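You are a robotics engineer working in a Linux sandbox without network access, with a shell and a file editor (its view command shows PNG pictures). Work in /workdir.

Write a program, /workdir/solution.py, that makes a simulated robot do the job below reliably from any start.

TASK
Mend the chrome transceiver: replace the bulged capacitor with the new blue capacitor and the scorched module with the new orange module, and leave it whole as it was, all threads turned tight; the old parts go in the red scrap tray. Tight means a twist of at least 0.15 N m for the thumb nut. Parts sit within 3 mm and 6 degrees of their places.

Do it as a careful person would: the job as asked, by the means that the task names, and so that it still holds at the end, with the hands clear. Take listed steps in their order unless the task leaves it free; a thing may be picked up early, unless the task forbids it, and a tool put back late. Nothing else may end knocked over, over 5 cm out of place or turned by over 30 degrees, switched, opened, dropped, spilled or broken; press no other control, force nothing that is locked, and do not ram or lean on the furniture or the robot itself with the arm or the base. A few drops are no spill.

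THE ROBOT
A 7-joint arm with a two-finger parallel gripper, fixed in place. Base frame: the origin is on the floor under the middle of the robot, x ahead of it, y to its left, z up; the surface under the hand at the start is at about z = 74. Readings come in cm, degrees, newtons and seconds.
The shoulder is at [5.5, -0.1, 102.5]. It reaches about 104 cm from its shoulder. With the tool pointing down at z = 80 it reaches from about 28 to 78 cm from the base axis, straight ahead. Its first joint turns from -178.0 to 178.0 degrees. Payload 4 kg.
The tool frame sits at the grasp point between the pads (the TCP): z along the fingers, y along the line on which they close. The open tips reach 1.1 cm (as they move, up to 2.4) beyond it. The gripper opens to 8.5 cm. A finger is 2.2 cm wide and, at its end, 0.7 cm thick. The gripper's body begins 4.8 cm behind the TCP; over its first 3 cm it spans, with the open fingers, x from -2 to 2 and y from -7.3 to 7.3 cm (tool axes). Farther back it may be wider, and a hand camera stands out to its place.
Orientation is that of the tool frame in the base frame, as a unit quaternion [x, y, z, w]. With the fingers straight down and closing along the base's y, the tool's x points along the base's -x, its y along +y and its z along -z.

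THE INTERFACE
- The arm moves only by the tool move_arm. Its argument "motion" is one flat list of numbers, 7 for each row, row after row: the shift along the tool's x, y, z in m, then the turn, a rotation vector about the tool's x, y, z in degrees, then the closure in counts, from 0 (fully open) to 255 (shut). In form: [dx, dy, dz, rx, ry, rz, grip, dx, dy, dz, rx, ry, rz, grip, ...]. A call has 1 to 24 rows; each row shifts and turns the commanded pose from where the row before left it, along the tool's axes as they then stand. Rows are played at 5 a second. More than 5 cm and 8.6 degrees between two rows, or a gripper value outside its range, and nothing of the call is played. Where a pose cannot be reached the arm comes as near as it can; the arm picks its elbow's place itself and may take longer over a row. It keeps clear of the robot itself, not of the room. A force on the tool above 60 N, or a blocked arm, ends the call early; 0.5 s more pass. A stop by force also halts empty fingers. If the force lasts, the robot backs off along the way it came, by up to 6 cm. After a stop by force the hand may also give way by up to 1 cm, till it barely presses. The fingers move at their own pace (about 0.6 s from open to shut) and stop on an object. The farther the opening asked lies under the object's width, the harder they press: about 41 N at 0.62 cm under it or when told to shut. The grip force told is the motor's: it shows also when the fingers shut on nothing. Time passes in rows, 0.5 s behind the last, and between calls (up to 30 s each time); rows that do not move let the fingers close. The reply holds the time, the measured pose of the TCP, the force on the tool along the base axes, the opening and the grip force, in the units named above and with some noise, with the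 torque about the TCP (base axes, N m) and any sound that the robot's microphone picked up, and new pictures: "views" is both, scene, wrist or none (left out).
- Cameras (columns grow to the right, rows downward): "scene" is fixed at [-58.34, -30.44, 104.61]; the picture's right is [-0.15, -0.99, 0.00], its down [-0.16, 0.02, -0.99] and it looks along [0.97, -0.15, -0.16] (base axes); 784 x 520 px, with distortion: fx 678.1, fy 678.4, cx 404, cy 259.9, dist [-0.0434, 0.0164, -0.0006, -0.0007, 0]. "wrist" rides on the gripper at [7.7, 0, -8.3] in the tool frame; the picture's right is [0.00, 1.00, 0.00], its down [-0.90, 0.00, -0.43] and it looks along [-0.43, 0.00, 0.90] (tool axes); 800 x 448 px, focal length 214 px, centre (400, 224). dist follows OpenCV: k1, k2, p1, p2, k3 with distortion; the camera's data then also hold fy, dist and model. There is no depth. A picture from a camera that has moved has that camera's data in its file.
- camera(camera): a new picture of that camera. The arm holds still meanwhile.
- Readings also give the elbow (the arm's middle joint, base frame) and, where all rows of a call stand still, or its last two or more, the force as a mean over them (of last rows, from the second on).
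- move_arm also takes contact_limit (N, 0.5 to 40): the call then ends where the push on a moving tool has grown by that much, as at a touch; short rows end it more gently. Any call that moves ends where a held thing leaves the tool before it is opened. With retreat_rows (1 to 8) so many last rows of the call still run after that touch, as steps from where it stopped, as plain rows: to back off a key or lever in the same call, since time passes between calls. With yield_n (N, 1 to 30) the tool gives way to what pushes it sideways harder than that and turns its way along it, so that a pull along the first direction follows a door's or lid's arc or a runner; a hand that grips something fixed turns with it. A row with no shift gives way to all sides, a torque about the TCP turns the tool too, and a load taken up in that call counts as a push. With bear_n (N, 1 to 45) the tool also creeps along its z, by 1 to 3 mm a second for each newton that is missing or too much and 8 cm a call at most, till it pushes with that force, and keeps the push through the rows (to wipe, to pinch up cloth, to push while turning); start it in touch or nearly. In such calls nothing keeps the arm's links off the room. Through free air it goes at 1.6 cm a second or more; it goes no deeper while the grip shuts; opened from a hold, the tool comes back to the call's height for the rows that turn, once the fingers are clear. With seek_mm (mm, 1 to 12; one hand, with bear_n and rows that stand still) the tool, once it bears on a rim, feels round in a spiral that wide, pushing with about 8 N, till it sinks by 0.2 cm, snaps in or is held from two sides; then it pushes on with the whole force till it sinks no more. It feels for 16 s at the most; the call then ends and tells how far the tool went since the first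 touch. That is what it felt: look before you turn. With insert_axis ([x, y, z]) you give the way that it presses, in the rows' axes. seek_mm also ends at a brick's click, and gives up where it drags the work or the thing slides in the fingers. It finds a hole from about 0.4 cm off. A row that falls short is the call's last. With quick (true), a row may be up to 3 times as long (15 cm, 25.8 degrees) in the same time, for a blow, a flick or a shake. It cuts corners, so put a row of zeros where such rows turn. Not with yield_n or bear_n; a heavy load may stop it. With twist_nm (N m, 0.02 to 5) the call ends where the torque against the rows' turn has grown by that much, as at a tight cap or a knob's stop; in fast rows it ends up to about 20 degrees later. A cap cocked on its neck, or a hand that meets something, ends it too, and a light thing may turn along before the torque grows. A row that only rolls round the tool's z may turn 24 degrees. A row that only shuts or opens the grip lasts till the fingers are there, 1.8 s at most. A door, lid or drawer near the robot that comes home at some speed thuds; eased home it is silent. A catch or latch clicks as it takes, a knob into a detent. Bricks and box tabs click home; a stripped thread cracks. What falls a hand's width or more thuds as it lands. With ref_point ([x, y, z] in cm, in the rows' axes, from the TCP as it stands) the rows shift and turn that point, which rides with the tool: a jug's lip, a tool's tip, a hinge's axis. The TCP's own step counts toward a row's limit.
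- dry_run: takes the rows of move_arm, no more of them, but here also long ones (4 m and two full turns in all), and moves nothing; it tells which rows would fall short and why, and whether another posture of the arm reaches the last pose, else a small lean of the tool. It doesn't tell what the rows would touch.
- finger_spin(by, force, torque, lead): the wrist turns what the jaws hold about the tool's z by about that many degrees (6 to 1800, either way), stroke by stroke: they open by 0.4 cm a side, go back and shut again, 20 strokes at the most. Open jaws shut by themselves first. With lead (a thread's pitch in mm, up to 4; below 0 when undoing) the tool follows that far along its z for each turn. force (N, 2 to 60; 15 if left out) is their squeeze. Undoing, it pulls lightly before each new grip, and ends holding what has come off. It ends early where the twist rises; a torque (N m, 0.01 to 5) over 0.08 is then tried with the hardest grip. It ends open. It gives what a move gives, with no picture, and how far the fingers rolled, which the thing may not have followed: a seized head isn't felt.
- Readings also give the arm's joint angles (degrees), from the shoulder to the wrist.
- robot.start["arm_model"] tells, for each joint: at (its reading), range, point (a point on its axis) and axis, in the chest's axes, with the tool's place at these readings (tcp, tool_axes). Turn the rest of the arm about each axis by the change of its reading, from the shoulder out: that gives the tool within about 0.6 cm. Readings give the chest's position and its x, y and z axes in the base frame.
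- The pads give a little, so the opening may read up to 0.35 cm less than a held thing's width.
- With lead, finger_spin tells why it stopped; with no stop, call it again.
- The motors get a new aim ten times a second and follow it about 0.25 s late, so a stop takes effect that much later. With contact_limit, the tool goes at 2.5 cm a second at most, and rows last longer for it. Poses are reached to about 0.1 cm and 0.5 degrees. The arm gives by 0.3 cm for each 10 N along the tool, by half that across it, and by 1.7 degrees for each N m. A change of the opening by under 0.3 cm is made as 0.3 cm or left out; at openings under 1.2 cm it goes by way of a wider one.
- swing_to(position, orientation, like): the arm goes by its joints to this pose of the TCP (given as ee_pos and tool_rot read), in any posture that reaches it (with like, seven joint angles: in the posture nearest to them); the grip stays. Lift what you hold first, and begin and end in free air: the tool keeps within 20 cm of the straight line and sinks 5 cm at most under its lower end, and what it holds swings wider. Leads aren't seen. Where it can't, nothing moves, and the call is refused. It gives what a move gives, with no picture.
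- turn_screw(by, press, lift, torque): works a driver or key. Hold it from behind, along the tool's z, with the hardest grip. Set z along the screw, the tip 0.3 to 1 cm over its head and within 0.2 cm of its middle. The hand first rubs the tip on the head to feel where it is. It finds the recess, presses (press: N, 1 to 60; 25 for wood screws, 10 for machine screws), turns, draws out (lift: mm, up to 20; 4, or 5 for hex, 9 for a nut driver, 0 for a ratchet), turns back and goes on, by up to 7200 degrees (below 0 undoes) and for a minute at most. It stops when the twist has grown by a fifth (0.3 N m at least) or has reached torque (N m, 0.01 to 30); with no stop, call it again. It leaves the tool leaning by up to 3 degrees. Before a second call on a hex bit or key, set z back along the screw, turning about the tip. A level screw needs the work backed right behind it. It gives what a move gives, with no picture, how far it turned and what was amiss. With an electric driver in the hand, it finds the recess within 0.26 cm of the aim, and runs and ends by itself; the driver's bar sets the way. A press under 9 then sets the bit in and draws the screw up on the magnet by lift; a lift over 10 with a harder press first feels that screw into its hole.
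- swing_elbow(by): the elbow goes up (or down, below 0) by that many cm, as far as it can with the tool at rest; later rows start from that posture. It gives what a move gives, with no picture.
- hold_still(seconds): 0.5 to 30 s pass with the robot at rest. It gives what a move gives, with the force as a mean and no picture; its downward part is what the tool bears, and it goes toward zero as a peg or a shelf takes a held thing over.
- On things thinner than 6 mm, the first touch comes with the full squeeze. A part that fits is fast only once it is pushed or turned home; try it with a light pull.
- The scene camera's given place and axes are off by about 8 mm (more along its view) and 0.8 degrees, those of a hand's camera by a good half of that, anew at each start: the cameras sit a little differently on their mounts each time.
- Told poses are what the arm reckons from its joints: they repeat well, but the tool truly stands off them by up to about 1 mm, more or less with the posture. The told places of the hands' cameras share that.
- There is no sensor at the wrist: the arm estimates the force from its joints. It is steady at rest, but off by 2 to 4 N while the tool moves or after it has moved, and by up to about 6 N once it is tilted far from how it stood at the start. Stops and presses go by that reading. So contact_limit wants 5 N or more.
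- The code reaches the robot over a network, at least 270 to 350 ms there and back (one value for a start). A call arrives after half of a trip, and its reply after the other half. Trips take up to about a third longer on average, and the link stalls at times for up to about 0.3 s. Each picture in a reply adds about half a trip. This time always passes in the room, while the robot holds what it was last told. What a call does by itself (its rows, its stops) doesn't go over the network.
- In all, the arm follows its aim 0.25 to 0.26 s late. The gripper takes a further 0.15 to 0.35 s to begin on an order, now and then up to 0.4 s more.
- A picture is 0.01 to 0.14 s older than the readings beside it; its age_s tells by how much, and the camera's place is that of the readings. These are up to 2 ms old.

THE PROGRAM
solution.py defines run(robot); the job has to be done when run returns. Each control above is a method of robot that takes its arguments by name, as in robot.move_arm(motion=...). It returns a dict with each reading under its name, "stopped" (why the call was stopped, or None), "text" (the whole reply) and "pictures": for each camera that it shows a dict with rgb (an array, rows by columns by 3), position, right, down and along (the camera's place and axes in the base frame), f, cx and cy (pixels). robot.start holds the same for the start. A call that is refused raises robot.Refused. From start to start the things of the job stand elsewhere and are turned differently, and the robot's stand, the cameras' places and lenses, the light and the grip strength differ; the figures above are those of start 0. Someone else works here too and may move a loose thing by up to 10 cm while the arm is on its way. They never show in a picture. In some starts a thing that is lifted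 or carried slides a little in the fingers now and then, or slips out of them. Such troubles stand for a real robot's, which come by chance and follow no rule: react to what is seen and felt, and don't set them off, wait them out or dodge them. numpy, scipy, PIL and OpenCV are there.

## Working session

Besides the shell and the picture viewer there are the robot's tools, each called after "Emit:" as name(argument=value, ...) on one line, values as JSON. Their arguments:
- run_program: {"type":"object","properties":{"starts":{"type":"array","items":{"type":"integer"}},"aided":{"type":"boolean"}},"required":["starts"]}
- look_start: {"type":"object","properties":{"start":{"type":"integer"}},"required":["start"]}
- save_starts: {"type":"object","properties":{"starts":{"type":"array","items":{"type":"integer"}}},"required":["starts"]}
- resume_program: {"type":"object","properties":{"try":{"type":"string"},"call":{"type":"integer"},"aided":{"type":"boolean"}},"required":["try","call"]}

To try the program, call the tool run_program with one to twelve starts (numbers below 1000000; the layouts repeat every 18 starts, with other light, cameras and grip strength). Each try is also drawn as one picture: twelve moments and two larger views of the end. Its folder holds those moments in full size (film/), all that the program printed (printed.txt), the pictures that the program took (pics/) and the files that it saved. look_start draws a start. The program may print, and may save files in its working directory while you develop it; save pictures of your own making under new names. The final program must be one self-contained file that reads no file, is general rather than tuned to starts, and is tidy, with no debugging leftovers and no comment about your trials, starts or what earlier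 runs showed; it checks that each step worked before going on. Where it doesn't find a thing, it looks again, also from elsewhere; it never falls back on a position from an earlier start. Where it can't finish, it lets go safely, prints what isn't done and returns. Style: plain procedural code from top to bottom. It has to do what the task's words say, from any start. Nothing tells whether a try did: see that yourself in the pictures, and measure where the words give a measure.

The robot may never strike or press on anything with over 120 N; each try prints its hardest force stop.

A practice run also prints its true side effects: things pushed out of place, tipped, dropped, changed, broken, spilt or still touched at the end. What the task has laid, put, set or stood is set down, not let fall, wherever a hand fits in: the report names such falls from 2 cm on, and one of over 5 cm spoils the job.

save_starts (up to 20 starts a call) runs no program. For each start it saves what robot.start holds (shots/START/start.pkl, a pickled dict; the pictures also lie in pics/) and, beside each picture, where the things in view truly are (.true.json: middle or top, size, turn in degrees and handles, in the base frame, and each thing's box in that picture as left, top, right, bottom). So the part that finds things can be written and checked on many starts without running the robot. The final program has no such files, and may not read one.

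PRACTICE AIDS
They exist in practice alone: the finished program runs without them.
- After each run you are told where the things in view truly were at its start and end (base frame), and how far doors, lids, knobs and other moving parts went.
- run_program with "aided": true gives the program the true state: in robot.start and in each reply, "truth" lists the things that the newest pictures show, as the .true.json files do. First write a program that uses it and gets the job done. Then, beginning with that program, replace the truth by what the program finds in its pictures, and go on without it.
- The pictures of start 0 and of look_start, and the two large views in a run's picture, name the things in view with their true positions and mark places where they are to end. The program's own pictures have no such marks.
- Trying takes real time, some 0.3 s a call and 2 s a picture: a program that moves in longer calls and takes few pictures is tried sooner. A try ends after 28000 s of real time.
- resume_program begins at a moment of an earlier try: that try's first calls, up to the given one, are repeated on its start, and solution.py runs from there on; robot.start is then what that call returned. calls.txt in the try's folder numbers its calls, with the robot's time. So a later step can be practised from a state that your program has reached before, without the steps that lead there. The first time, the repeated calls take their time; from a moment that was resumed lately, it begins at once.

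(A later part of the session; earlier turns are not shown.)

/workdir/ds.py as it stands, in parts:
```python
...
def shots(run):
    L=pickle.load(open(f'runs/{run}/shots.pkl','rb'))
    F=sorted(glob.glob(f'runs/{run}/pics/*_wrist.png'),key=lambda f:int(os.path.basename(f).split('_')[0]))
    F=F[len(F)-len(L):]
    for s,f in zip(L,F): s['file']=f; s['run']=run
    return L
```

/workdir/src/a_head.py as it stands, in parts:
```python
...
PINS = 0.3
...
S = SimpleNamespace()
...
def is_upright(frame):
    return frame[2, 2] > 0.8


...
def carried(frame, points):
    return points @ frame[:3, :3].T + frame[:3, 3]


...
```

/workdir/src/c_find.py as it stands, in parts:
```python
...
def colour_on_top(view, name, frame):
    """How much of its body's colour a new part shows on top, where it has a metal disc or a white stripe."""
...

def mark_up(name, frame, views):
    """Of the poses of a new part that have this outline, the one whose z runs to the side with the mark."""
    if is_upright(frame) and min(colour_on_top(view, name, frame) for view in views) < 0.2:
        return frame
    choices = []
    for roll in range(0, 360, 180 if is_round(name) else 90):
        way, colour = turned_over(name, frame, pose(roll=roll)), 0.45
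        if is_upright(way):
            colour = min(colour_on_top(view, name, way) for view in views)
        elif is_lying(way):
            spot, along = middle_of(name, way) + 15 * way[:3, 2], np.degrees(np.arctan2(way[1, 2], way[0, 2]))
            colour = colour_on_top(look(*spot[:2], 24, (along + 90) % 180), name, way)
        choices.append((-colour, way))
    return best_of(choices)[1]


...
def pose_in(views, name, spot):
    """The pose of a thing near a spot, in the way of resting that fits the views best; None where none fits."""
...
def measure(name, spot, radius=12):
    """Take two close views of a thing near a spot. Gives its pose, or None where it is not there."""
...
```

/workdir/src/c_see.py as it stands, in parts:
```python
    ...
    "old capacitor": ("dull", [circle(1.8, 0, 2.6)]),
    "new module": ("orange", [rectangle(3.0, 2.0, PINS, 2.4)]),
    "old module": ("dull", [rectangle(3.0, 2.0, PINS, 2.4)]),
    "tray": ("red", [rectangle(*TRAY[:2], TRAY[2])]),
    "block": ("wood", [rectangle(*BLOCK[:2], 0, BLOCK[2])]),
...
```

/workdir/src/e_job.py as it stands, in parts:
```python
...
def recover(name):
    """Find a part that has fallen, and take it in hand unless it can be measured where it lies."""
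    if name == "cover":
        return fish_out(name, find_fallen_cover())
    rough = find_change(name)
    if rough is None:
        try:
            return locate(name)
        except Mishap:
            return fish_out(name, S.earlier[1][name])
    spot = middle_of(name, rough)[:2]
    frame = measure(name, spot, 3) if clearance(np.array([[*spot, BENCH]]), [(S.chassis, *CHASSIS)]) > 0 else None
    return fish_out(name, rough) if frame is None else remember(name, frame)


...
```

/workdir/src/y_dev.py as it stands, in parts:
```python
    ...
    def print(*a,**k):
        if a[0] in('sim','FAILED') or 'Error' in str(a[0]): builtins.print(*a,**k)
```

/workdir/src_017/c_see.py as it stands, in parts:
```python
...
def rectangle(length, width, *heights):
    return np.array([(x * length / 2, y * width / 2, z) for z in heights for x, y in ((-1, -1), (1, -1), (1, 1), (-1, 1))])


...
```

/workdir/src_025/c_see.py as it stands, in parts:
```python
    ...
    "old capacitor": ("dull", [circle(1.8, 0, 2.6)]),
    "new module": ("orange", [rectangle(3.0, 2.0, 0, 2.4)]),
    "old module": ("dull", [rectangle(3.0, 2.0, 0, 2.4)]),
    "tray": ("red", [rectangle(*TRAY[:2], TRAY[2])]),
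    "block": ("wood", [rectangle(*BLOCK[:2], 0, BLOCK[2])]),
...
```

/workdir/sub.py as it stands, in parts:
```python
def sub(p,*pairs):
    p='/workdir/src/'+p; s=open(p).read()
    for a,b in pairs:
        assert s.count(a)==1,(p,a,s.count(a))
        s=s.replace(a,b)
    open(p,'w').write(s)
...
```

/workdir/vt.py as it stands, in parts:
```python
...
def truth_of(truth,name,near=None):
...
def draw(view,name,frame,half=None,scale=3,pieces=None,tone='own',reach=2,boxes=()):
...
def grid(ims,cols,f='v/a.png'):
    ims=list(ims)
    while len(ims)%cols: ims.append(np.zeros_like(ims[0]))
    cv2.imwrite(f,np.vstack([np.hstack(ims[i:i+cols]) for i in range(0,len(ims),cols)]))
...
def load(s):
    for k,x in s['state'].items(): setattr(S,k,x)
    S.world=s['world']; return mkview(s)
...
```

```bash
cd /workdir; cat src/y_dev.py src/z_tail.py; cat t14.py; cat vt.py; cat t9.py; cat ev.py; cat sub.py; cat seg.sh
```

```text
# ---- dev: truth logging and stand-ins
import pickle, time
def lean_of(frame): return np.degrees(np.arccos(np.clip(abs(frame[2, 2]), 0, 1)))
def tip_of(frame): return np.degrees(np.arccos(np.clip(frame[2, 2], -1, 1)))
TN={'right nut':'thumb nut','left nut':'thumb nut','cover':'chrome cover','speaker':'loudspeaker','can':'screening can','old capacitor':'bulged capacitor','new capacitor':'blue capacitor','old module':'scorched module','new module':'orange module','tray':'red scrap tray','chassis':'transceiver chassis'}
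LOG=open('log.txt','w',buffering=1)
def log(*a): print(*a,file=LOG)
def show(F): return '%.2f %.2f %.2f yaw %.1f'%(*F[:3,3],yaw_of(F))
TRUTH=[None]; SHOTS=[]; TAG=['']
def truth_of(name,near):
    c=[(norm(carried(inv(S.world),np.array(t['centre']))-near),t) for t in TRUTH[0] or [] if t['name']==TN[name] and 'centre' in t]
    if not c: return None,None
    t=min(c,key=lambda a:a[0])[1]
    return carried(inv(S.world),np.array(t['centre'])),t
def versus(name,F):
    m=carried(F,np.array([0,-0.71,3.7])) if name=='chassis' else carried(F,np.array([0,0,2.2])) if name=='cover' else middle_of(name,F)
    c,t=truth_of(name,m)
    if c is None: return 'no truth'
    return 'err %.2f %.2f %.2f dyaw %.1f tilt %s/%.0f'%(*(m-c),(yaw_of(S.world@F)-t['yaw']+45)%90-45,t['tilt'],tip_of(F))
_snap=snap
def snap():
    v=_snap(); TRUTH[0]=S.reply.get('truth')
    import inspect
    tag='/'.join([f.function for f in inspect.stack()[1:6] if f.function not in('g','look','persist','<genexpr>','<listcomp>')][:3])
    SHOTS.append(dict(tag=tag,name=TAG[0],tool=tool(),world=S.world,truth=TRUTH[0],width=S.reply['width'],time=S.reply['time_s'],call=S.robot.n,pic={k:v for k,v in S.reply['pictures']['wrist'].items() if k!='rgb'},
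        state={k:(dict(x) if isinstance(x,dict) else set(x) if isinstance(x,set) else x) for k,x in vars(S).items() if k not in('robot','reply','bare','earlier')}))
    pickle.dump(SHOTS,open('shots.pkl','wb'))
    if hasattr(S,'bare'): np.save('bare.npy',S.bare)
    return v
_sight,_search,_fit=sight,search,fit_outline
def search(view,name,*a,**k):
    r=_search(view,name,*a,**k); log('      search',name,'%.2f'%r[0],show(r[1]),'t%.0f'%tip_of(r[1])); return r
def fit_outline(views,name,*a,**k):
    r=_fit(views,name,*a,**k); log('      fit',name,'%.2f'%r[1],show(r[0]),'t%.0f'%tip_of(r[0])); return r
_locate,_fc=locate,find_chassis
def locate(name):
    TAG[0]=name; _locate(name)
def find_chassis():
    old=S.chassis; v=_fc(); log('   chassis',show(S.chassis),'moved %.2f'%gap_between(old,S.chassis),versus('chassis',S.chassis)); return v
def hand_log(name,when):
    TAG[0]=name; snap(); F=tool()@S.grasp
    m=carried(F,np.array([0,0,2.2])) if name=='cover' else middle_of(name,F); c,t=truth_of(name,m)
    if c is None: log('   inhand',when,name,'not seen'); return np.zeros(3)
    d=tool()[:3,:3].T@(c-m); log('   inhand',when,name,np.round(d,2),'tilt %s/%.0f'%(t['tilt'],tip_of(F)),'dyaw %.1f'%((yaw_of(S.world@F)-t['yaw']+45)%90-45),'w',S.reply['width']); return d
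_travel=travel
def travel(goal):
    if S.held and S.lifted!=id(S.grasp) and TRUTH[0]: rise(); hand_log(S.held,'lifted'); S.lifted=id(S.grasp)
    import inspect
    f=inspect.stack()[1].function
    if FAULTS and S.held and f in('set_down','insert','snap_in'): drop(goal,f)
    _travel(goal)
    if S.held and TRUTH[0] and inspect.stack()[1].function in('insert','snap_in'): hand_log(S.held,'hover')
S.lifted=None
_lower=lower
def lower(goal,*a,**k):
    import inspect
    r=_lower(goal,*a,**k); f=inspect.stack()[1].function
    if f in('feel_top','touch_seat'): log('   '+f,TAG[0],'%.2f'%(r-0.6))
    if f=='set_down': log('   '+f,TAG[0],'%.2f'%(r-0.8))
    return r
_feel=feel_in
def feel_in(force):
    z=tool()[2,3]; t=S.reply['time_s']; r=_feel(force)
    log('   feel_in',S.held,r,'snap' if S.snapped and S.held in LATCHED else '','sank %.2f left %.2f %.0fs'%(z-tool()[2,3],(tool()@S.grasp)[2,3]-seat_of(S.held)[2,3],S.reply['time_s']-t))
    if TRUTH[0]: hand_log(S.held,'felt')
    return r
_fit_tr,_ffc,_cot=find_change,find_fallen_cover,colour_on_top
def find_change(name):
    TAG[0]=name; F=_fit_tr(name); log('   locate-in',name,*(['none'] if F is None else [show(F),versus(name,F)])); return F
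_rem=remember
def remember(name,F):
    old=S.place.get(name); _rem(name,F); F=S.place[name]
    log('   locate',name,show(F),'moved %.1f'%(-1 if old is None else norm(middle_of(name,F)-middle_of(name,old))),versus(name,F))
def find_fallen_cover():
    F=_ffc(); log('   locate-in cover',show(F),versus('cover',F)); return F
def colour_on_top(view,name,F):
    r=_cot(view,name,F); log('      colour',name,'%.2f'%r,'t%.0f'%tip_of(F)); return r
FAULTS=0.0
DROPPED=set(); RNG=[]
def drop(goal,f):
    name=S.held
    if not RNG: RNG.append(np.random.default_rng(int(abs(sum(S.robot.start['ee_pos']))*100+S.robot.start['pictures']['wrist']['rgb'].sum())))
    g=RNG[0]; key=(name,f=='set_down')
    if key in DROPPED: return
    DROPPED.add(key)
    if g.random()>FAULTS: return
    fall(name,goal,f,g)
def fall(name,goal,f,g):
    rise(); share=g.uniform(0,1); way=goal[:3,3]-S.aim[:3,3]; way[2]=0
    mid=pose(*(way*share))@S.aim
    if name not in('cover','speaker','can'): mid=mid@pose(tilt=g.uniform(-15,15))
    if posture(mid) is None: return
    _travel(mid); step=mid[:3,:3].T@way/norm(way)*g.uniform(0,1.2)*g.integers(2)/100
    log('!! DROP',name,f,'share %.2f'%share,show(mid))
    S.robot.move_arm(motion=[float(x) for _ in range(4) for x in [*step,0,0,0,max(0,int(254*(1-(S.held_width+2)/FULL_OPENING)))]])
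    play([[0]*6]*5)

SCENARIO=['speaker','old capacitor','can','old module','new module','right nut','new capacitor']
def scenario():
    persist(find_transceiver); persist(survey); keep_room(); persist(stand_up,"new capacitor")
    for name in (*NUTS,"cover","speaker","can"): persist(lay_aside,name)
    g=np.random.default_rng(int(S.robot.start['pictures']['wrist']['rgb'].sum()))
    for name in SCENARIO:
        try:
            if name.startswith('old'):
                persist(take_out,name); goal=at_height(S.place['tray']@pose(yaw=0)@inv(S.grasp),CRUISE); goal[:3,:3]=S.aim[:3,:3]
            else:
                persist(fetch,name); goal=at_height(over_seat(name),CRUISE)
            try: fall(name,goal,'test',g)
            except Mishap: pass
            if name.startswith('old'): persist(discard,name)
            else: persist(fetch,name); hand_log(name,'again'); persist(park,name)
            log('!! RESULT',name,'ok')
        except Stuck as e:
            log('!! RESULT',name,'FAILED',e); print('FAILED',name); S.fallen=None
            if S.held: withdraw()
            S.place.pop(name,None); S.gone=getattr(S,'gone',[])+[name]
if SCENARIO:
    mend=scenario
    import builtins
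    def print(*a,**k):
        if a[0] in('sim','FAILED') or 'Error' in str(a[0]): builtins.print(*a,**k)

# ---- dev logging
import traceback
class Spy:
    def __init__(s,r): s.r=r; s.n=0; s.start=r.start; s.Refused=r.Refused
    def __getattr__(s,k):
        f=getattr(s.r,k)
        def g(**kw):
            r=f(**kw); s.n+=1
            ex=[l[:160] for l in r['text'].split('\n') if not l.startswith(('chest','elbow','joint','tool_rot','time','ee_pos','contact_f','wrist_t','width','grasp','mean','stopped in row','stops so','truth','picture'))]
            if 'ee_pos' in r:
                T=pose(*r['ee_pos']); T[:3,:3]=Rotation.from_quat(r['tool_rot']).as_matrix(); T=inv(S.world)@T
                o={a:b for a,b in kw.items() if a not in('motion','position','orientation','like')}
                log('%4d %6.1f %-5s %6.2f %6.2f %6.2f y%4.0f l%3.0f w%.2f F%s'%(s.n,r['time_s'],k[:5],*T[:3,3],np.degrees(np.arctan2(T[1,0],T[0,0])),lean_of(T),r['width'],np.round(S.world[:3,:3].T@r['contact_force']).astype(int)),'q3=%d'%r['joint angles'][2],o or '','STOP' if r['stopped'] else '',*ex)
            return r
        return g
def _wrap(n):
    f=globals()[n]
    def g(*a,**k):
        if a and isinstance(a[0],str): TAG[0]=a[0]
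        log('>>',n,*[x for x in a if isinstance(x,str)]); t=time.process_time()
        try: return f(*a,**k)
        except (Mishap,Stuck) as e: log('!!',n,e); raise
        finally:
            if time.process_time()-t>3 and n in('free_spot','best_grasp'): log('   cpu',n,round(time.process_time()-t,1))
    g.__name__=n; globals()[n]=g
for _n in 'take_out take_up park discard insert snap_in unscrew screw_down stand_up free_spot install lay_aside find_transceiver survey recover fish_out'.split(): _wrap(_n)
_run=run
def run(robot):
    t=time.time()
    try: _run(Spy(robot))
    except Exception: log(traceback.format_exc()); print(traceback.format_exc()[-600:])
    print('sim',S.reply['time_s'],'real',round(time.time()-t),'cpu',round(time.process_time()))
from vt import *
import vt,re
exec(open('/workdir/src/e_job.py').read())
ims=[]
for r,name in [(5,'can'),(12,'speaker'),(14,'speaker'),(21,'speaker'),(25,'speaker'),(17,'old module'),(20,'new module'),(22,'old capacitor'),(26,'old module')]:
    r='026_start%d'%r; n=0
    for l in open(f'runs/{r}/log.txt'):
        m=re.match(r' *(\d+) +([\d.]+) ',l)
        if m: n=int(m.group(1))
        if l.startswith('!! DROP '+name): break
    L=shots(r); a=[s for s in L if s['call']<n and s['tag'].startswith('find_chassis')][-1]
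    B=[s for s in L if s['call']>n and s['tag'].startswith(('find_in','find_chassis'))]
    S.bare=np.load(f'runs/{r}/bare.npy'); S.pinched_along={}
    if B:
        b=B[0]; va=load(a); S.earlier=va,places(); vb=load(b); vt.travel=lambda g:None; vt.snap=lambda:vb
        t0=time.process_time(); F=find_change(name); T,t=truth_of(b['truth'],name)
        if F is None: print(r,name,'none')
        else:
            print(r,name,'change',middle_of(name,F)-carried(inv(S.world),np.array(t['centre'])),'tilt',t['tilt'],round(tip_of(F)),'%.0fs'%(time.process_time()-t0),end=' ')
            try: g,o=best_grasp(name,plain_grasps(name,F),(3,2,1.2,.6)); print(show(g.goal),'%.1f %.1f'%(g.width,o),'%.0fs'%(time.process_time()-t0))
            except Mishap as e: print(e)
            vb.tones={}; ims.append(draw(vb,'tipped speaker' if name=='speaker' else name,F,half=60,scale=2,pieces=[rectangle(*size_of(name)[:2],0,size_of(name)[2])]))
    M=[s for s in L if s['call']>n and s['tag'].startswith('measure')][:2]
    va,vb=load(M[0]),load(M[1]); T,t=truth_of(M[0]['truth'],name); c=carried(inv(S.world),np.array(t['centre']))
    if clearance(c[None],[(S.chassis,*CHASSIS)])>0:
        F=pose_in([va,vb],name,c[:2])
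        print('   measure',None if F is None else (middle_of(name,F)-c,round(tip_of(F)),F[:3,2]),end=' ')
        if F is not None:
            try: g,o=best_grasp(name,grasps_of(name,F)); print(show(g.goal),'%.2f'%g.cost)
            except Mishap as e: print(e)
            if name=='speaker': ims.append(draw(va,'tipped speaker',F,half=60,scale=2))
grid(ims,6)
# offline vision test support
import json,time,pickle
from ds import *
exec(''.join(open('/workdir/src/'+f).read() for f in ['a_head.py','b_arm.py','c_see.py','d_plan.py']))
S.bench=None; S.aim=np.eye(4); S.seated=set(); S.world=np.eye(4)
np.set_printoptions(suppress=True,precision=2,linewidth=200)
TN={'right nut':'thumb nut','left nut':'thumb nut','cover':'chrome cover','speaker':'loudspeaker','can':'screening can','old capacitor':'bulged capacitor','new capacitor':'blue capacitor','old module':'scorched module','new module':'orange module','tray':'red scrap tray','chassis':'transceiver chassis'}
def mkview(s):
    pic=dict(s['pic']); pic['rgb']=cv2.imread(s['file'])[:,:,::-1]
    T=s['world']@s['tool']; S.reply=dict(ee_pos=T[:3,3],tool_rot=Rotation.from_matrix(T[:3,:3]).as_quat(),width=s['width'],pictures={'wrist':pic})
    return view_of(S.reply)
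def truth_of(truth,name,near=None):
    c=[]
    for t in truth or []:
        if t['name']==TN[name] and 'centre' in t:
            F=pose(*t['centre'],t['yaw']+(90 if name=='speaker' else 0))@pose(z=-t['size'][2]/2)
            if name=='chassis': F=F@pose(0,0.71)
            F=inv(S.world)@F
            if near is not None and abs(wrapped(yaw_of(F)-yaw_of(near)))>90: F=F@pose(yaw=180)
            c.append((0 if near is None else norm(F[:3,3]-near[:3,3]),F,t))
    return min(c,key=lambda a:a[0])[1:] if c else (None,None)
def show(F): return '%.2f %.2f %.2f yaw %.2f'%(*F[:3,3],yaw_of(F))
def err(F,G): return '%5.2f %5.2f %5.2f y%5.2f'%(*(F-G)[:3,3],(yaw_of(F)-yaw_of(G)+90)%180-90)
def draw(view,name,frame,half=None,scale=3,pieces=None,tone='own',reach=2,boxes=()):
    t,p=LOOKS['nut' if name in NUTS else name]; p=pieces or p
    pts,nr=outline_of(view,p,frame); px=pixels_of(view,carried(frame,pts))
    m=clear_of(view,boxes); _,ed,_,_=edges_of(view,p,t if tone=='own' else tone,frame,reach,m)
    c=((px.min(0)+px.max(0))/2).astype(int); h=half or int((px.max(0)-px.min(0)).max()/2+12)
    im=(255*(view.rgb/255)**0.7*(0.75+0.25*m[...,None])).astype(np.uint8)[:,:,::-1]
    im=np.pad(im,((600,600),(600,600),(0,0)))[600+c[1]-h:600+c[1]+h,600+c[0]-h:600+c[0]+h]
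    k=scale*64/h; im=cv2.resize(im,(scale*128,scale*128),interpolation=cv2.INTER_CUBIC)
    for q,col in ((px,(0,255,255)),(ed,(0,0,255))):
        for u in q: cv2.circle(im,tuple(np.round((u-c+h+0.5)*k-0.5).astype(int)),1,col,-1)
    return im
def grid(ims,cols,f='v/a.png'):
    ims=list(ims)
    while len(ims)%cols: ims.append(np.zeros_like(ims[0]))
    cv2.imwrite(f,np.vstack([np.hstack(ims[i:i+cols]) for i in range(0,len(ims),cols)]))
def calib(L,verbose=True):
    S.world=L[0]['world']; S.mount=np.eye(4); S.gains=np.ones(3,np.float32)
    V=[mkview(s) for s in L if s['tag'] in('high','calib','survey')]
    balance_colours(V[0]); t0=time.process_time()
    sc,F=search(V[0],'cover',pose(1,1,78.8),8,range(-12,13,3))
    F,q=fit_outline(V,'cover',F,(12,8,4,2,2),calibrate=True)
    if verbose: print(L[0]['run'],'gains',S.gains,'score %.2f q %.2f'%(sc,q),show(F),'mount',S.mount[:3,3],Rotation.from_matrix(S.mount[:3,:3]).as_rotvec(degrees=True),'%.1fs'%(time.process_time()-t0))
    return V,F
exec(open('/workdir/src/c_find.py').read())
def load(s):
    for k,x in s['state'].items(): setattr(S,k,x)
    S.world=s['world']; return mkview(s)
def tonepic(v,tone,box,scale=3):
    x0,y0,x1,y1=box
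    a=(255*np.clip(v.rgb*S.gains/255,0,1)**0.8).astype(np.uint8)[y0:y1,x0:x1,::-1]; t=np.repeat((255*tone_of(v,tone))[y0:y1,x0:x1,None],3,2).astype(np.uint8)
    return [cv2.resize(i,None,fx=scale,fy=scale,interpolation=cv2.INTER_CUBIC) for i in (a,t)]
def lean_of(frame): return np.degrees(np.arccos(np.clip(abs(frame[2, 2]), 0, 1)))
def tip_of(frame): return np.degrees(np.arccos(np.clip(frame[2, 2], -1, 1)))
def wrapped(angle): return (angle + 180) % 360 - 180
from vt import *
import sys
VERB='-v' in sys.argv
_settle=settle; _search=search
OUT=[]
def settle(views,name,kind,frame):
    r=_settle(views,name,kind,frame); OUT.append('%s/t%.0f %.2f+%.2f'%(kind[:8],tip_of(frame),LAST[0],r[1])); return r
LAST=[0]
_bo=best_of
def best_of(m):
    r=_bo(m); LAST[0]=r[0]; return r
import vt; vt.settle=settle; vt.best_of=best_of
def tmid(truth,name,near):
    c=[(norm(carried(inv(S.world),np.array(t['centre']))-near),t) for t in truth or [] if t['name']==TN[name] and 'centre' in t]
    if not c: return None,None
    t=min(c,key=lambda a:a[0])[1]
    return carried(inv(S.world),np.array(t['centre'])),t
for r in [a for a in sys.argv[1:] if a[0]!='-']:
    L=shots(r); seen=set()
    for a,b in zip(L,L[1:]):
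        if not(a['tag'].startswith('measure') and b['tag'].startswith('measure') and a['name']==b['name'] and b['call']-a['call']<=3): continue
        name=a['name']; va=load(a); vb=load(b)
        if name not in S.place: continue
        if camera_of(vb)[0,3]-camera_of(va)[0,3]<5: continue
        spot=middle_of(name,S.place[name])[:2]
        key=(name,*np.round(spot))
        if key in seen: continue
        seen.add(key); OUT.clear(); t0=time.process_time()
        sc,F=sight(va,name,spot,12)
        if sc<0.4: print(r,a['call'],name,'no sight %.2f'%sc); continue
        F=pose_in([va,vb],name,middle_of(name,F)[:2])
        if F is None: print(r,a['call'],name,'NONE %.2f'%sc,OUT); continue
        m=carried(F,np.array([0,0,2.2])) if name=='cover' else middle_of(name,F); c,t=tmid(b['truth'],name,m)
        col=''
        if name.startswith('new') and is_upright(F): col='col %.2f'%max(colour_on_top(v,name,F) for v in (va,vb))
        bad=c is None or abs(m-c).max()>0.2 or abs(t['tilt']-tip_of(F))>15 or (col and float(col[4:])>0.14)
        if bad or VERB or (len(OUT)>1 and 'nut' in name): print(r,a['call'],name,'BAD' if bad else 'ok',None if c is None else m-c,t and t['tilt'],'%.0f'%tip_of(F),col,OUT,'%.1fs'%(time.process_time()-t0))
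import sys,re,numpy as np
for r in sys.argv[1:]:
    print('==',r); t=''
    for l in open(f'runs/{r}/log.txt'):
        m=re.match(r' *(\d+) +([\d.]+) ',l)
        if m: t=m.group(1)
        if 'inhand' in l:
            m=re.search(r'\[(.*)\] tilt (\d+)/(\d+) dyaw (\S+)',l)
            if not m: print(t,l.strip()); continue
            d=np.array(m.group(1).split(),float)
            if np.abs(d).max()>0.22 or abs(int(m.group(2))-int(m.group(3)))>3 or (abs(float(m.group(4)))>2.5 and not('nut' in l or 'capac' in l)): print(t,l.strip())
        elif l.startswith('!!') and not any(k in l for k in('stand_up',)): print(t,l.strip())
        elif l.startswith(('   locate','   chassis')):
            m=re.search(r'moved (\S+) err (\S+) (\S+) (\S+)',l)
            if not m or float(m.group(1))>0.6 or max(abs(float(x)) for x in m.groups()[1:])>0.22: print(t,l.strip())
        elif 'leant' in l or 'thud' in l: print(l.strip()[:200])
def sub(p,*pairs):
    p='/workdir/src/'+p; s=open(p).read()
    for a,b in pairs:
        assert s.count(a)==1,(p,a,s.count(a))
        s=s.replace(a,b)
    open(p,'w').write(s)
def between(p,a,b,new):
    p='/workdir/src/'+p; s=open(p).read(); i=s.index(a); j=s.index(b,i) if b else len(s)
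    open(p,'w').write(s[:i]+new+s[j:])
seg () 
{ 
    awk -v a=$2 -v b=$3 '/^ *[0-9]+ +[0-9.]+ /{n=$1} n>=a&&n<=b' runs/$1/log.txt | grep -v "^      " | sed "s/ q3=[-0-9]*//; s/{'views': 'wrist'}/pic/; s/contact_limit/cl/" | cut -c1-${4:-170}
}
```

```bash
cd /workdir; nproc; ls runs | tr '\n' ' '; time python t9.py -v 025_start3 025_start8 025_start15 025_start1 | grep module
```

```text
2
002_start0 003_start0 004_start0 005_start0 006_start0 007_start0 008_start0 009_start0 010_start0 011_start0 012_start0 013_start0 014_start10 014_start14 014_start6 015_start0 015_start11 015_start5 015_start6 016_start13 016_start3 016_start6 017_start1 017_start10 017_start11 017_start12 017_start2 017_start3 017_start4 017_start5 017_start6 017_start7 017_start8 017_start9 018_start9 019_start2 020_start9 021_start9 022_start1 023_start11 023_start12 023_start13 023_start14 023_start15 023_start16 023_start17 023_start18 023_start24 023_start3 023_start5 023_start8 024_start0 024_start1 024_start13 024_start15 024_start16 024_start18 024_start2 024_start3 024_start4 024_start6 024_start7 024_start8 025_start1 025_start10 025_start15 025_start16 025_start2 025_start3 025_start4 025_start8 025_start9 026_start11 026_start12 026_start14 026_start17 026_start19 026_start20 026_start21 026_start22 026_start23 026_start25 026_start26 026_start5 025_start3 25 new module ok [-0.04 -0.04  0.  ] 0 0 col 0.00 ['new modu/t0 0.92+0.78', 'new modu/t90 0.76+0.61', 'new modu/t90 0.92+0.50'] 1.2s
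025_start8 25 new module ok [-0.08  0.01  0.  ] 0 0 col 0.00 ['new modu/t0 0.91+0.59', 'new modu/t90 0.75+0.37', 'new modu/t90 0.92+0.54'] 1.2s
025_start15 25 new module ok [-0.11  0.04 -0.  ] 0 0 col 0.00 ['new modu/t0 0.91+0.78', 'new modu/t90 0.76+0.60', 'new modu/t90 0.92+0.68'] 1.2s
025_start1 25 new module ok [-0.12  0.05 -0.  ] 0 0 col 0.00 ['new modu/t0 0.89+1.00'] 1.0s
real	0m31.332s
user	0m30.956s
sys	0m0.724s
```

```bash
cd /workdir; python - <<'E'
from sub import *
sub('c_see.py',('''    "new module": ("orange", [rectangle(3.0, 2.0, PINS, 2.4)]),
    "old module": ("dull", [rectangle(3.0, 2.0, PINS, 2.4)]),
''','''    "new module": ("orange", [rectangle(3.0, 2.0, 0, 2.4)]),
    "old module": ("dull", [rectangle(3.0, 2.0, 0, 2.4)]),
'''))
E
time python t9.py -v 025_start3 025_start8 025_start15 025_start1 025_start2 025_start4 | grep module; grep -n "new module\"\|old module\"" src_025/c_see.py; python - <<'E'
import json,glob
f=sorted(glob.glob('/workdir/shots/*/*.true.json')+glob.glob('/workdir/shots/*/pics/*.true.json'))[:2]
print(f)
for x in f:
    for t in json.load(open(x)) if isinstance(json.load(open(x)),list) else json.load(open(x)).get('things',[]): print(t)
E
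```

```text
025_start3 25 new module ok [-0.05 -0.04  0.  ] 0 0 col 0.00 ['new modu/t0 0.92+0.73', 'new modu/t90 0.83+0.62', 'new modu/t90 0.87+0.38'] 2.1s
025_start8 25 new module ok [-0.08  0.01  0.  ] 0 0 col 0.00 ['new modu/t0 0.91+0.55', 'new modu/t90 0.81+0.46', 'new modu/t90 0.90+0.37'] 1.4s
025_start15 25 new module ok [-0.11  0.04 -0.  ] 0 0 col 0.00 ['new modu/t0 0.91+0.83', 'new modu/t90 0.83+0.87', 'new modu/t90 0.87+0.37'] 1.2s
025_start1 25 new module ok [-0.13  0.05 -0.  ] 0 0 col 0.00 ['new modu/t0 0.88+0.95'] 0.8s
025_start2 25 new module ok [ 0.09  0.04 -0.  ] 0 0 col 0.00 ['new modu/t0 0.93+0.93'] 1.1s
025_start4 25 new module BAD [ 0.25 -0.13 -0.  ] 0 0 col 0.00 ['new modu/t0 0.92+0.59', 'new modu/t90 0.82+0.43', 'new modu/t90 0.88+0.37'] 1.8s
17:    "new module": ("orange", [rectangle(3.0, 2.0, 0, 2.4)]),
18:    "old module": ("dull", [rectangle(3.0, 2.0, 0, 2.4)]),
['/workdir/shots/0/pics/000_scene.true.json', '/workdir/shots/0/pics/000_wrist.true.json']
{'name': 'chrome cover', 'centre': [35.9, -43.0, 81.0], 'size': [21.5, 16.4, 4.4], 'yaw': -135.0, 'tilt': 0, 'foot_top_z': [78.8, 83.2], 'box': [290, 292, 476, 353]}
{'name': 'blue capacitor', 'centre': [13.0, -44.6, 74.9], 'size': [1.8, 1.8, 2.4], 'yaw': 133.0, 'tilt': 90, 'foot_top_z': [74.0, 75.8], 'box': [412, 401, 435, 421]}
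{'name': 'orange module', 'centre': [26.3, -52.7, 75.2], 'size': [3.0, 2.0, 2.4], 'yaw': 77.0, 'tilt': 0, 'foot_top_z': [74.0, 76.4], 'box': [452, 357, 475, 378]}
{'name': 'thumb nut', 'centre': [42.1, -36.8, 81.4], 'size': [2.7, 2.7, 2.5], 'yaw': -135.0, 'tilt': 0, 'foot_top_z': [80.2, 82.7], 'box': [328, 289, 347, 308]}
{'name': 'thumb nut', 'centre': [29.7, -49.2, 81.4], 'size': [2.7, 2.7, 2.5], 'yaw': -135.0, 'tilt': 0, 'foot_top_z': [80.2, 82.7], 'box': [424, 306, 445, 328]}
{'name': 'red scrap tray', 'top': [18.7, -59.4, 74.4], 'size': [11.4, 7.9], 'yaw': 58.0}
{'name': 'red scrap tray', 'centre': [18.7, -59.4, 75.1], 'size': [12.0, 8.5, 2.2], 'yaw': 58.0, 'tilt': 0, 'foot_top_z': [74.0, 76.2], 'box': [476, 363, 583, 411]}
{'name': 'transceiver chassis', 'centre': [35.5, -42.5, 77.7], 'size': [21.0, 17.7, 7.4], 'yaw': -135.0, 'tilt': 0, 'foot_top_z': [74.0, 81.4], 'box': [291, 317, 474, 386]}
{'name': 'short bubble sheet', 'centre': [6.9, -68.4, 74.2], 'corners': [[3.4, -55.0, 74.2], [-6.5, -64.9, 74.2], [10.4, -81.9, 74.2], [20.3, -72.0, 74.2]], 'top_z': 74.2, 'own_corners': [[3.4, -55.0, 74.2], [-6.5, -64.9, 74.2], [10.4, -81.9, 74.2], [20.3, -72.0, 74.2]], 'lies_open': 1.0, 'box': [542, 382, 731, 487]}
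{'name': 'chrome cover', 'centre': [35.9, -43.0, 81.0], 'size': [21.5, 16.4, 4.4], 'yaw': -135.0, 'tilt': 0, 'foot_top_z': [78.8, 83.2], 'box': [339, 248, 479, 356]}
{'name': 'blue capacitor', 'centre': [13.0, -44.6, 74.9], 'size': [1.8, 1.8, 2.4], 'yaw': 133.0, 'tilt': 90, 'foot_top_z': [74.0, 75.8], 'box': [394, 179, 410, 195]}
{'name': 'orange module', 'centre': [26.3, -52.7, 75.2], 'size': [3.0, 2.0, 2.4], 'yaw': 77.0, 'tilt': 0, 'foot_top_z': [74.0, 76.4], 'box': [350, 247, 369, 264]}
{'name': 'thumb nut', 'centre': [42.1, -36.8, 81.4], 'size': [2.7, 2.7, 2.5], 'yaw': -135.0, 'tilt': 0, 'foot_top_z': [80.2, 82.7], 'box': [435, 331, 450, 350]}
{'name': 'thumb nut', 'centre': [29.7, -49.2, 81.4], 'size': [2.7, 2.7, 2.5], 'yaw': -135.0, 'tilt': 0, 'foot_top_z': [80.2, 82.7], 'box': [367, 283, 384, 303]}
{'name': 'red scrap tray', 'top': [18.7, -59.4, 74.4], 'size': [11.4, 7.9], 'yaw': 58.0}
{'name': 'red scrap tray', 'centre': [18.7, -59.4, 75.1], 'size': [12.0, 8.5, 2.2], 'yaw': 58.0, 'tilt': 0, 'foot_top_z': [74.0, 76.2], 'box': [277, 182, 358, 252]}
{'name': 'transceiver chassis', 'centre': [35.5, -42.5, 77.7], 'size': [21.0, 17.7, 7.4], 'yaw': -135.0, 'tilt': 0, 'foot_top_z': [74.0, 81.4], 'box': [343, 236, 478, 316]}
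{'name': 'short bubble sheet', 'centre': [6.9, -68.4, 74.2], 'corners': [[3.4, -55.0, 74.2], [-6.5, -64.9, 74.2], [10.4, -81.9, 74.2], [20.3, -72.0, 74.2]], 'top_z': 74.2, 'own_corners': [[3.4, -55.0, 74.2], [-6.5, -64.9, 74.2], [10.4, -81.9, 74.2], [20.3, -72.0, 74.2]], 'lies_open': 1.0, 'box': [176, 40, 333, 224]}
real	0m52.681s
user	0m51.927s
sys	0m1.173s
```

```bash
cd /workdir; diff src_025/c_see.py src/c_see.py; sed -n '/^def settle/,/^def guesses/p' src_025/c_find.py; grep -h "fit new module\|search new module" runs/025_start15/log.txt | head -30
```

```text
12a13
>     "tipped speaker": ("grey", [rectangle(6.0, 4.4, 0.2, 1.6), rectangle(10.2, 2.2, 0, 0.2)]),
13a15,16
>     "can on end": ("grey", [rectangle(0, 4.1, 0, 3.1) - (2.45, 0, 0)]),
>     "can on side": ("grey", [rectangle(4.9, 0, 0, 3.1) + (0, 2.05, 0)]),
15c18
<     "tipped capacitor": ("blue", [circle(1.8, 0.3, 2.35)]),
---
>     "tipped capacitor": ("blue", [circle(1.8, PINS, 2.35)]),
26c29
<     on_end, inverted, half_turn = pose(tilt=90), pose(tilt=180), range(0, 180, 6)
---
>     on_end, on_side, inverted, half_turn = pose(tilt=90), pose(roll=90), pose(tilt=180), range(0, 180, 6)
36c39,43
<         ways += [(name, on_end, half_turn), (name, on_end @ pose(yaw=90), half_turn)]
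---
>         ways += [(name, on_end, half_turn), (name, on_side, half_turn)]
>     elif name == "can":
>         ways += [("can on end", on_end, half_turn), ("can on side", on_side, half_turn)]
>     elif name == "speaker":
>         ways += [("tipped speaker", turn, half_turn) for turn in (on_side, pose(yaw=180) @ on_side)]
47c54
<                            from_tool=inv(told) @ S.world @ tool(), aim=S.aim, seated=set(S.seated))
---
>                            from_tool=inv(told) @ S.world @ tool(), aim=S.aim)
def settle(views, name, kind, frame):
    """Fit a thing's outline on the level of the bench, unless it plainly rests on something higher."""
    boxes, spot = hiding(name), middle_of(name, frame)[:2]
    lifted, share = fit_outline(views, kind, frame, (7, 4, 2), boxes, rise_by=2)
    on_block = clearance(np.array([[*spot, BENCH]]), S.fixtures) < 0
    rise_by = lifted[2, 3] - frame[2, 3]
    if rise_by > (0.3 if on_block else 0.9):
        return lifted, share - 0.3 * (not on_block)
    return fit_outline(views, kind, raised(lifted, -rise_by), (3, 2), boxes)


def pose_in(views, name, spot):
    """The pose of a thing near a spot, in the way of resting that fits the views best; None where none fits."""
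    fits = []
    for kind, way, yaws in ways_to_rest(name):
        score, frame = best_of(search(view, kind, pose(*spot, BENCH) @ way, 2, yaws, hiding(name)) for view in views)
        if score > 0.5:
            frame, share = settle(views, name, kind, frame)
            if min(score, share) > 0.85:
                return frame
            if share > 0.5:
                fits.append((score + share, frame))
    return best_of(fits)[1] if fits else None


def measure(name, spot):
    """Take two close views of a thing near a spot. Gives its pose, or None where it is not there."""
    height = 30 if name == "cover" else 24
    first = look(spot[0] - 5, spot[1], height)
    score, frame = sight(first, name, spot, 12)
    if score < 0.4:
        return None
    spot = middle_of(name, frame)[:2]
    second = look(spot[0] + 5, spot[1], height)
    if norm(camera_of(first)[:2, 3] - spot) > 8:
        first = look(spot[0] - 5, spot[1], height)
    frame = pose_in([first, second], name, spot)
    if frame is not None and name.startswith("new"):
        return mark_up(name, frame, [first, second])
    return frame


def guesses(name):
      search new module 0.72 0.10 -14.00 74.00 yaw 18.0 t0
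      search new module 0.70 -1.00 -14.20 75.50 yaw 12.0 t90
      search new module 0.74 0.30 -15.20 75.00 yaw -162.0 t90
      search new module 0.84 0.40 -13.90 74.00 yaw 18.0 t0
      search new module 0.80 -0.80 -13.90 75.50 yaw 6.0 t90
      search new module 0.80 0.80 -15.10 75.00 yaw -162.0 t90
      search new module 0.63 0.00 -14.10 74.00 yaw 108.0 t0
      search new module 0.63 0.00 -15.00 75.50 yaw 108.0 t90
      search new module 0.70 0.80 -15.20 75.00 yaw 180.0 t90
      search new module 0.87 0.40 -13.80 74.00 yaw 12.0 t0
      search new module 0.79 -1.00 -14.10 75.50 yaw 12.0 t90
      search new module 0.80 0.90 -15.00 75.00 yaw -162.0 t90
      search new module 0.87 0.40 -13.80 74.00 yaw 12.0 t0
      search new module 0.91 0.40 -13.80 74.00 yaw 12.0 t0
      fit new module 0.83 0.39 -13.83 74.00 yaw 15.6 t0
      fit new module 0.83 0.39 -13.83 74.00 yaw 15.7 t0
      search new module 0.79 -1.00 -14.10 75.50 yaw 12.0 t90
      search new module 0.83 -0.80 -14.10 75.50 yaw 12.0 t90
      fit new module 0.89 -0.77 -14.17 75.83 yaw 16.0 t90
      fit new module 0.87 -0.77 -14.18 75.50 yaw 16.5 t90
      search new module 0.80 0.90 -15.00 75.00 yaw -162.0 t90
      search new module 0.86 0.70 -15.00 75.00 yaw -162.0 t90
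      fit new module 0.47 0.77 -15.17 75.38 yaw -164.4 t90
      fit new module 0.37 0.85 -15.13 75.00 yaw -165.0 t90
      search new module 0.87 0.49 -13.83 74.00 yaw 12.0 t0
      search new module 0.80 -1.01 -14.23 75.50 yaw 18.0 t90
      search new module 0.81 0.89 -14.93 75.00 yaw -162.0 t90
      search new module 0.87 0.49 -13.83 74.00 yaw 12.0 t0
      search new module 0.90 0.39 -13.83 74.00 yaw 12.0 t0
      fit new module 0.79 0.40 -13.81 74.05 yaw 15.6 t0
```

```bash
cd /workdir; cat > t15.py <<'E'
from vt import *
import sys
ims=[]
for r in sys.argv[2:]:
    L=shots(r)
    M=[s for s in L if s['tag'].startswith('measure') and s['name']==sys.argv[1]][:2]
    va,vb=load(M[0]),load(M[1]); name=sys.argv[1]
    T,t=truth_of(M[0]['truth'],name); c=carried(inv(S.world),np.array(t['centre']))
    F=pose_in([va,vb],name,c[:2])
    for v in (va,vb): ims.append(draw(v,name,F,half=24,scale=3))
grid(ims,4)
E
python t15.py 'new module' 025_start3 025_start8 025_start15 025_start4
```

```text
(no output)
```

View /workdir/v/a.png

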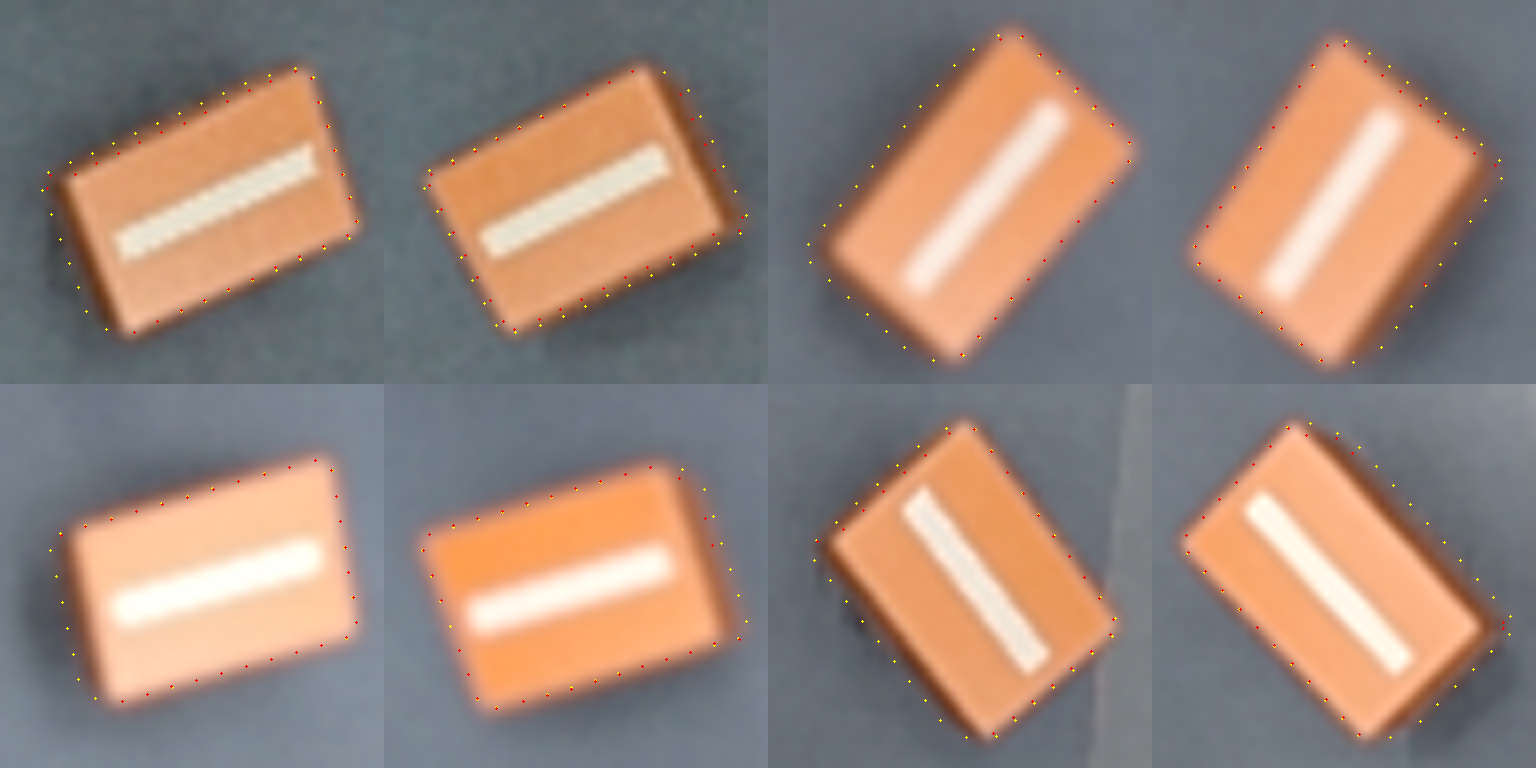

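```bash
cd /workdir; python - <<'E'
from sub import *
sub('c_find.py',('''def mark_up(name, frame, views):
    """Of the poses of a new part that have this outline, the one whose z runs to the side with the mark."""
    if is_upright(frame) and min(colour_on_top(view, name, frame) for view in views) < 0.2:
        return frame
''','''def shows_mark(name, frame, views):
    return is_upright(frame) and min(colour_on_top(view, name, frame) for view in views) < 0.2


def mark_up(name, frame, views):
    """Of the poses of a new part that have this outline, the one whose z runs to the side with the mark."""
    if shows_mark(name, frame, views):
        return frame
'''),('''            if min(score, share) > 0.85:
                return frame
''','''            if min(score, share) > 0.85 or (name == "new module" and share > 0.4 and shows_mark(name, frame, views)):
                return frame
'''))
sub('e_job.py',('measure(name, spot, 3)','measure(name, spot, 4.5)'))
E
./build.sh
```

```text
(no output)
```

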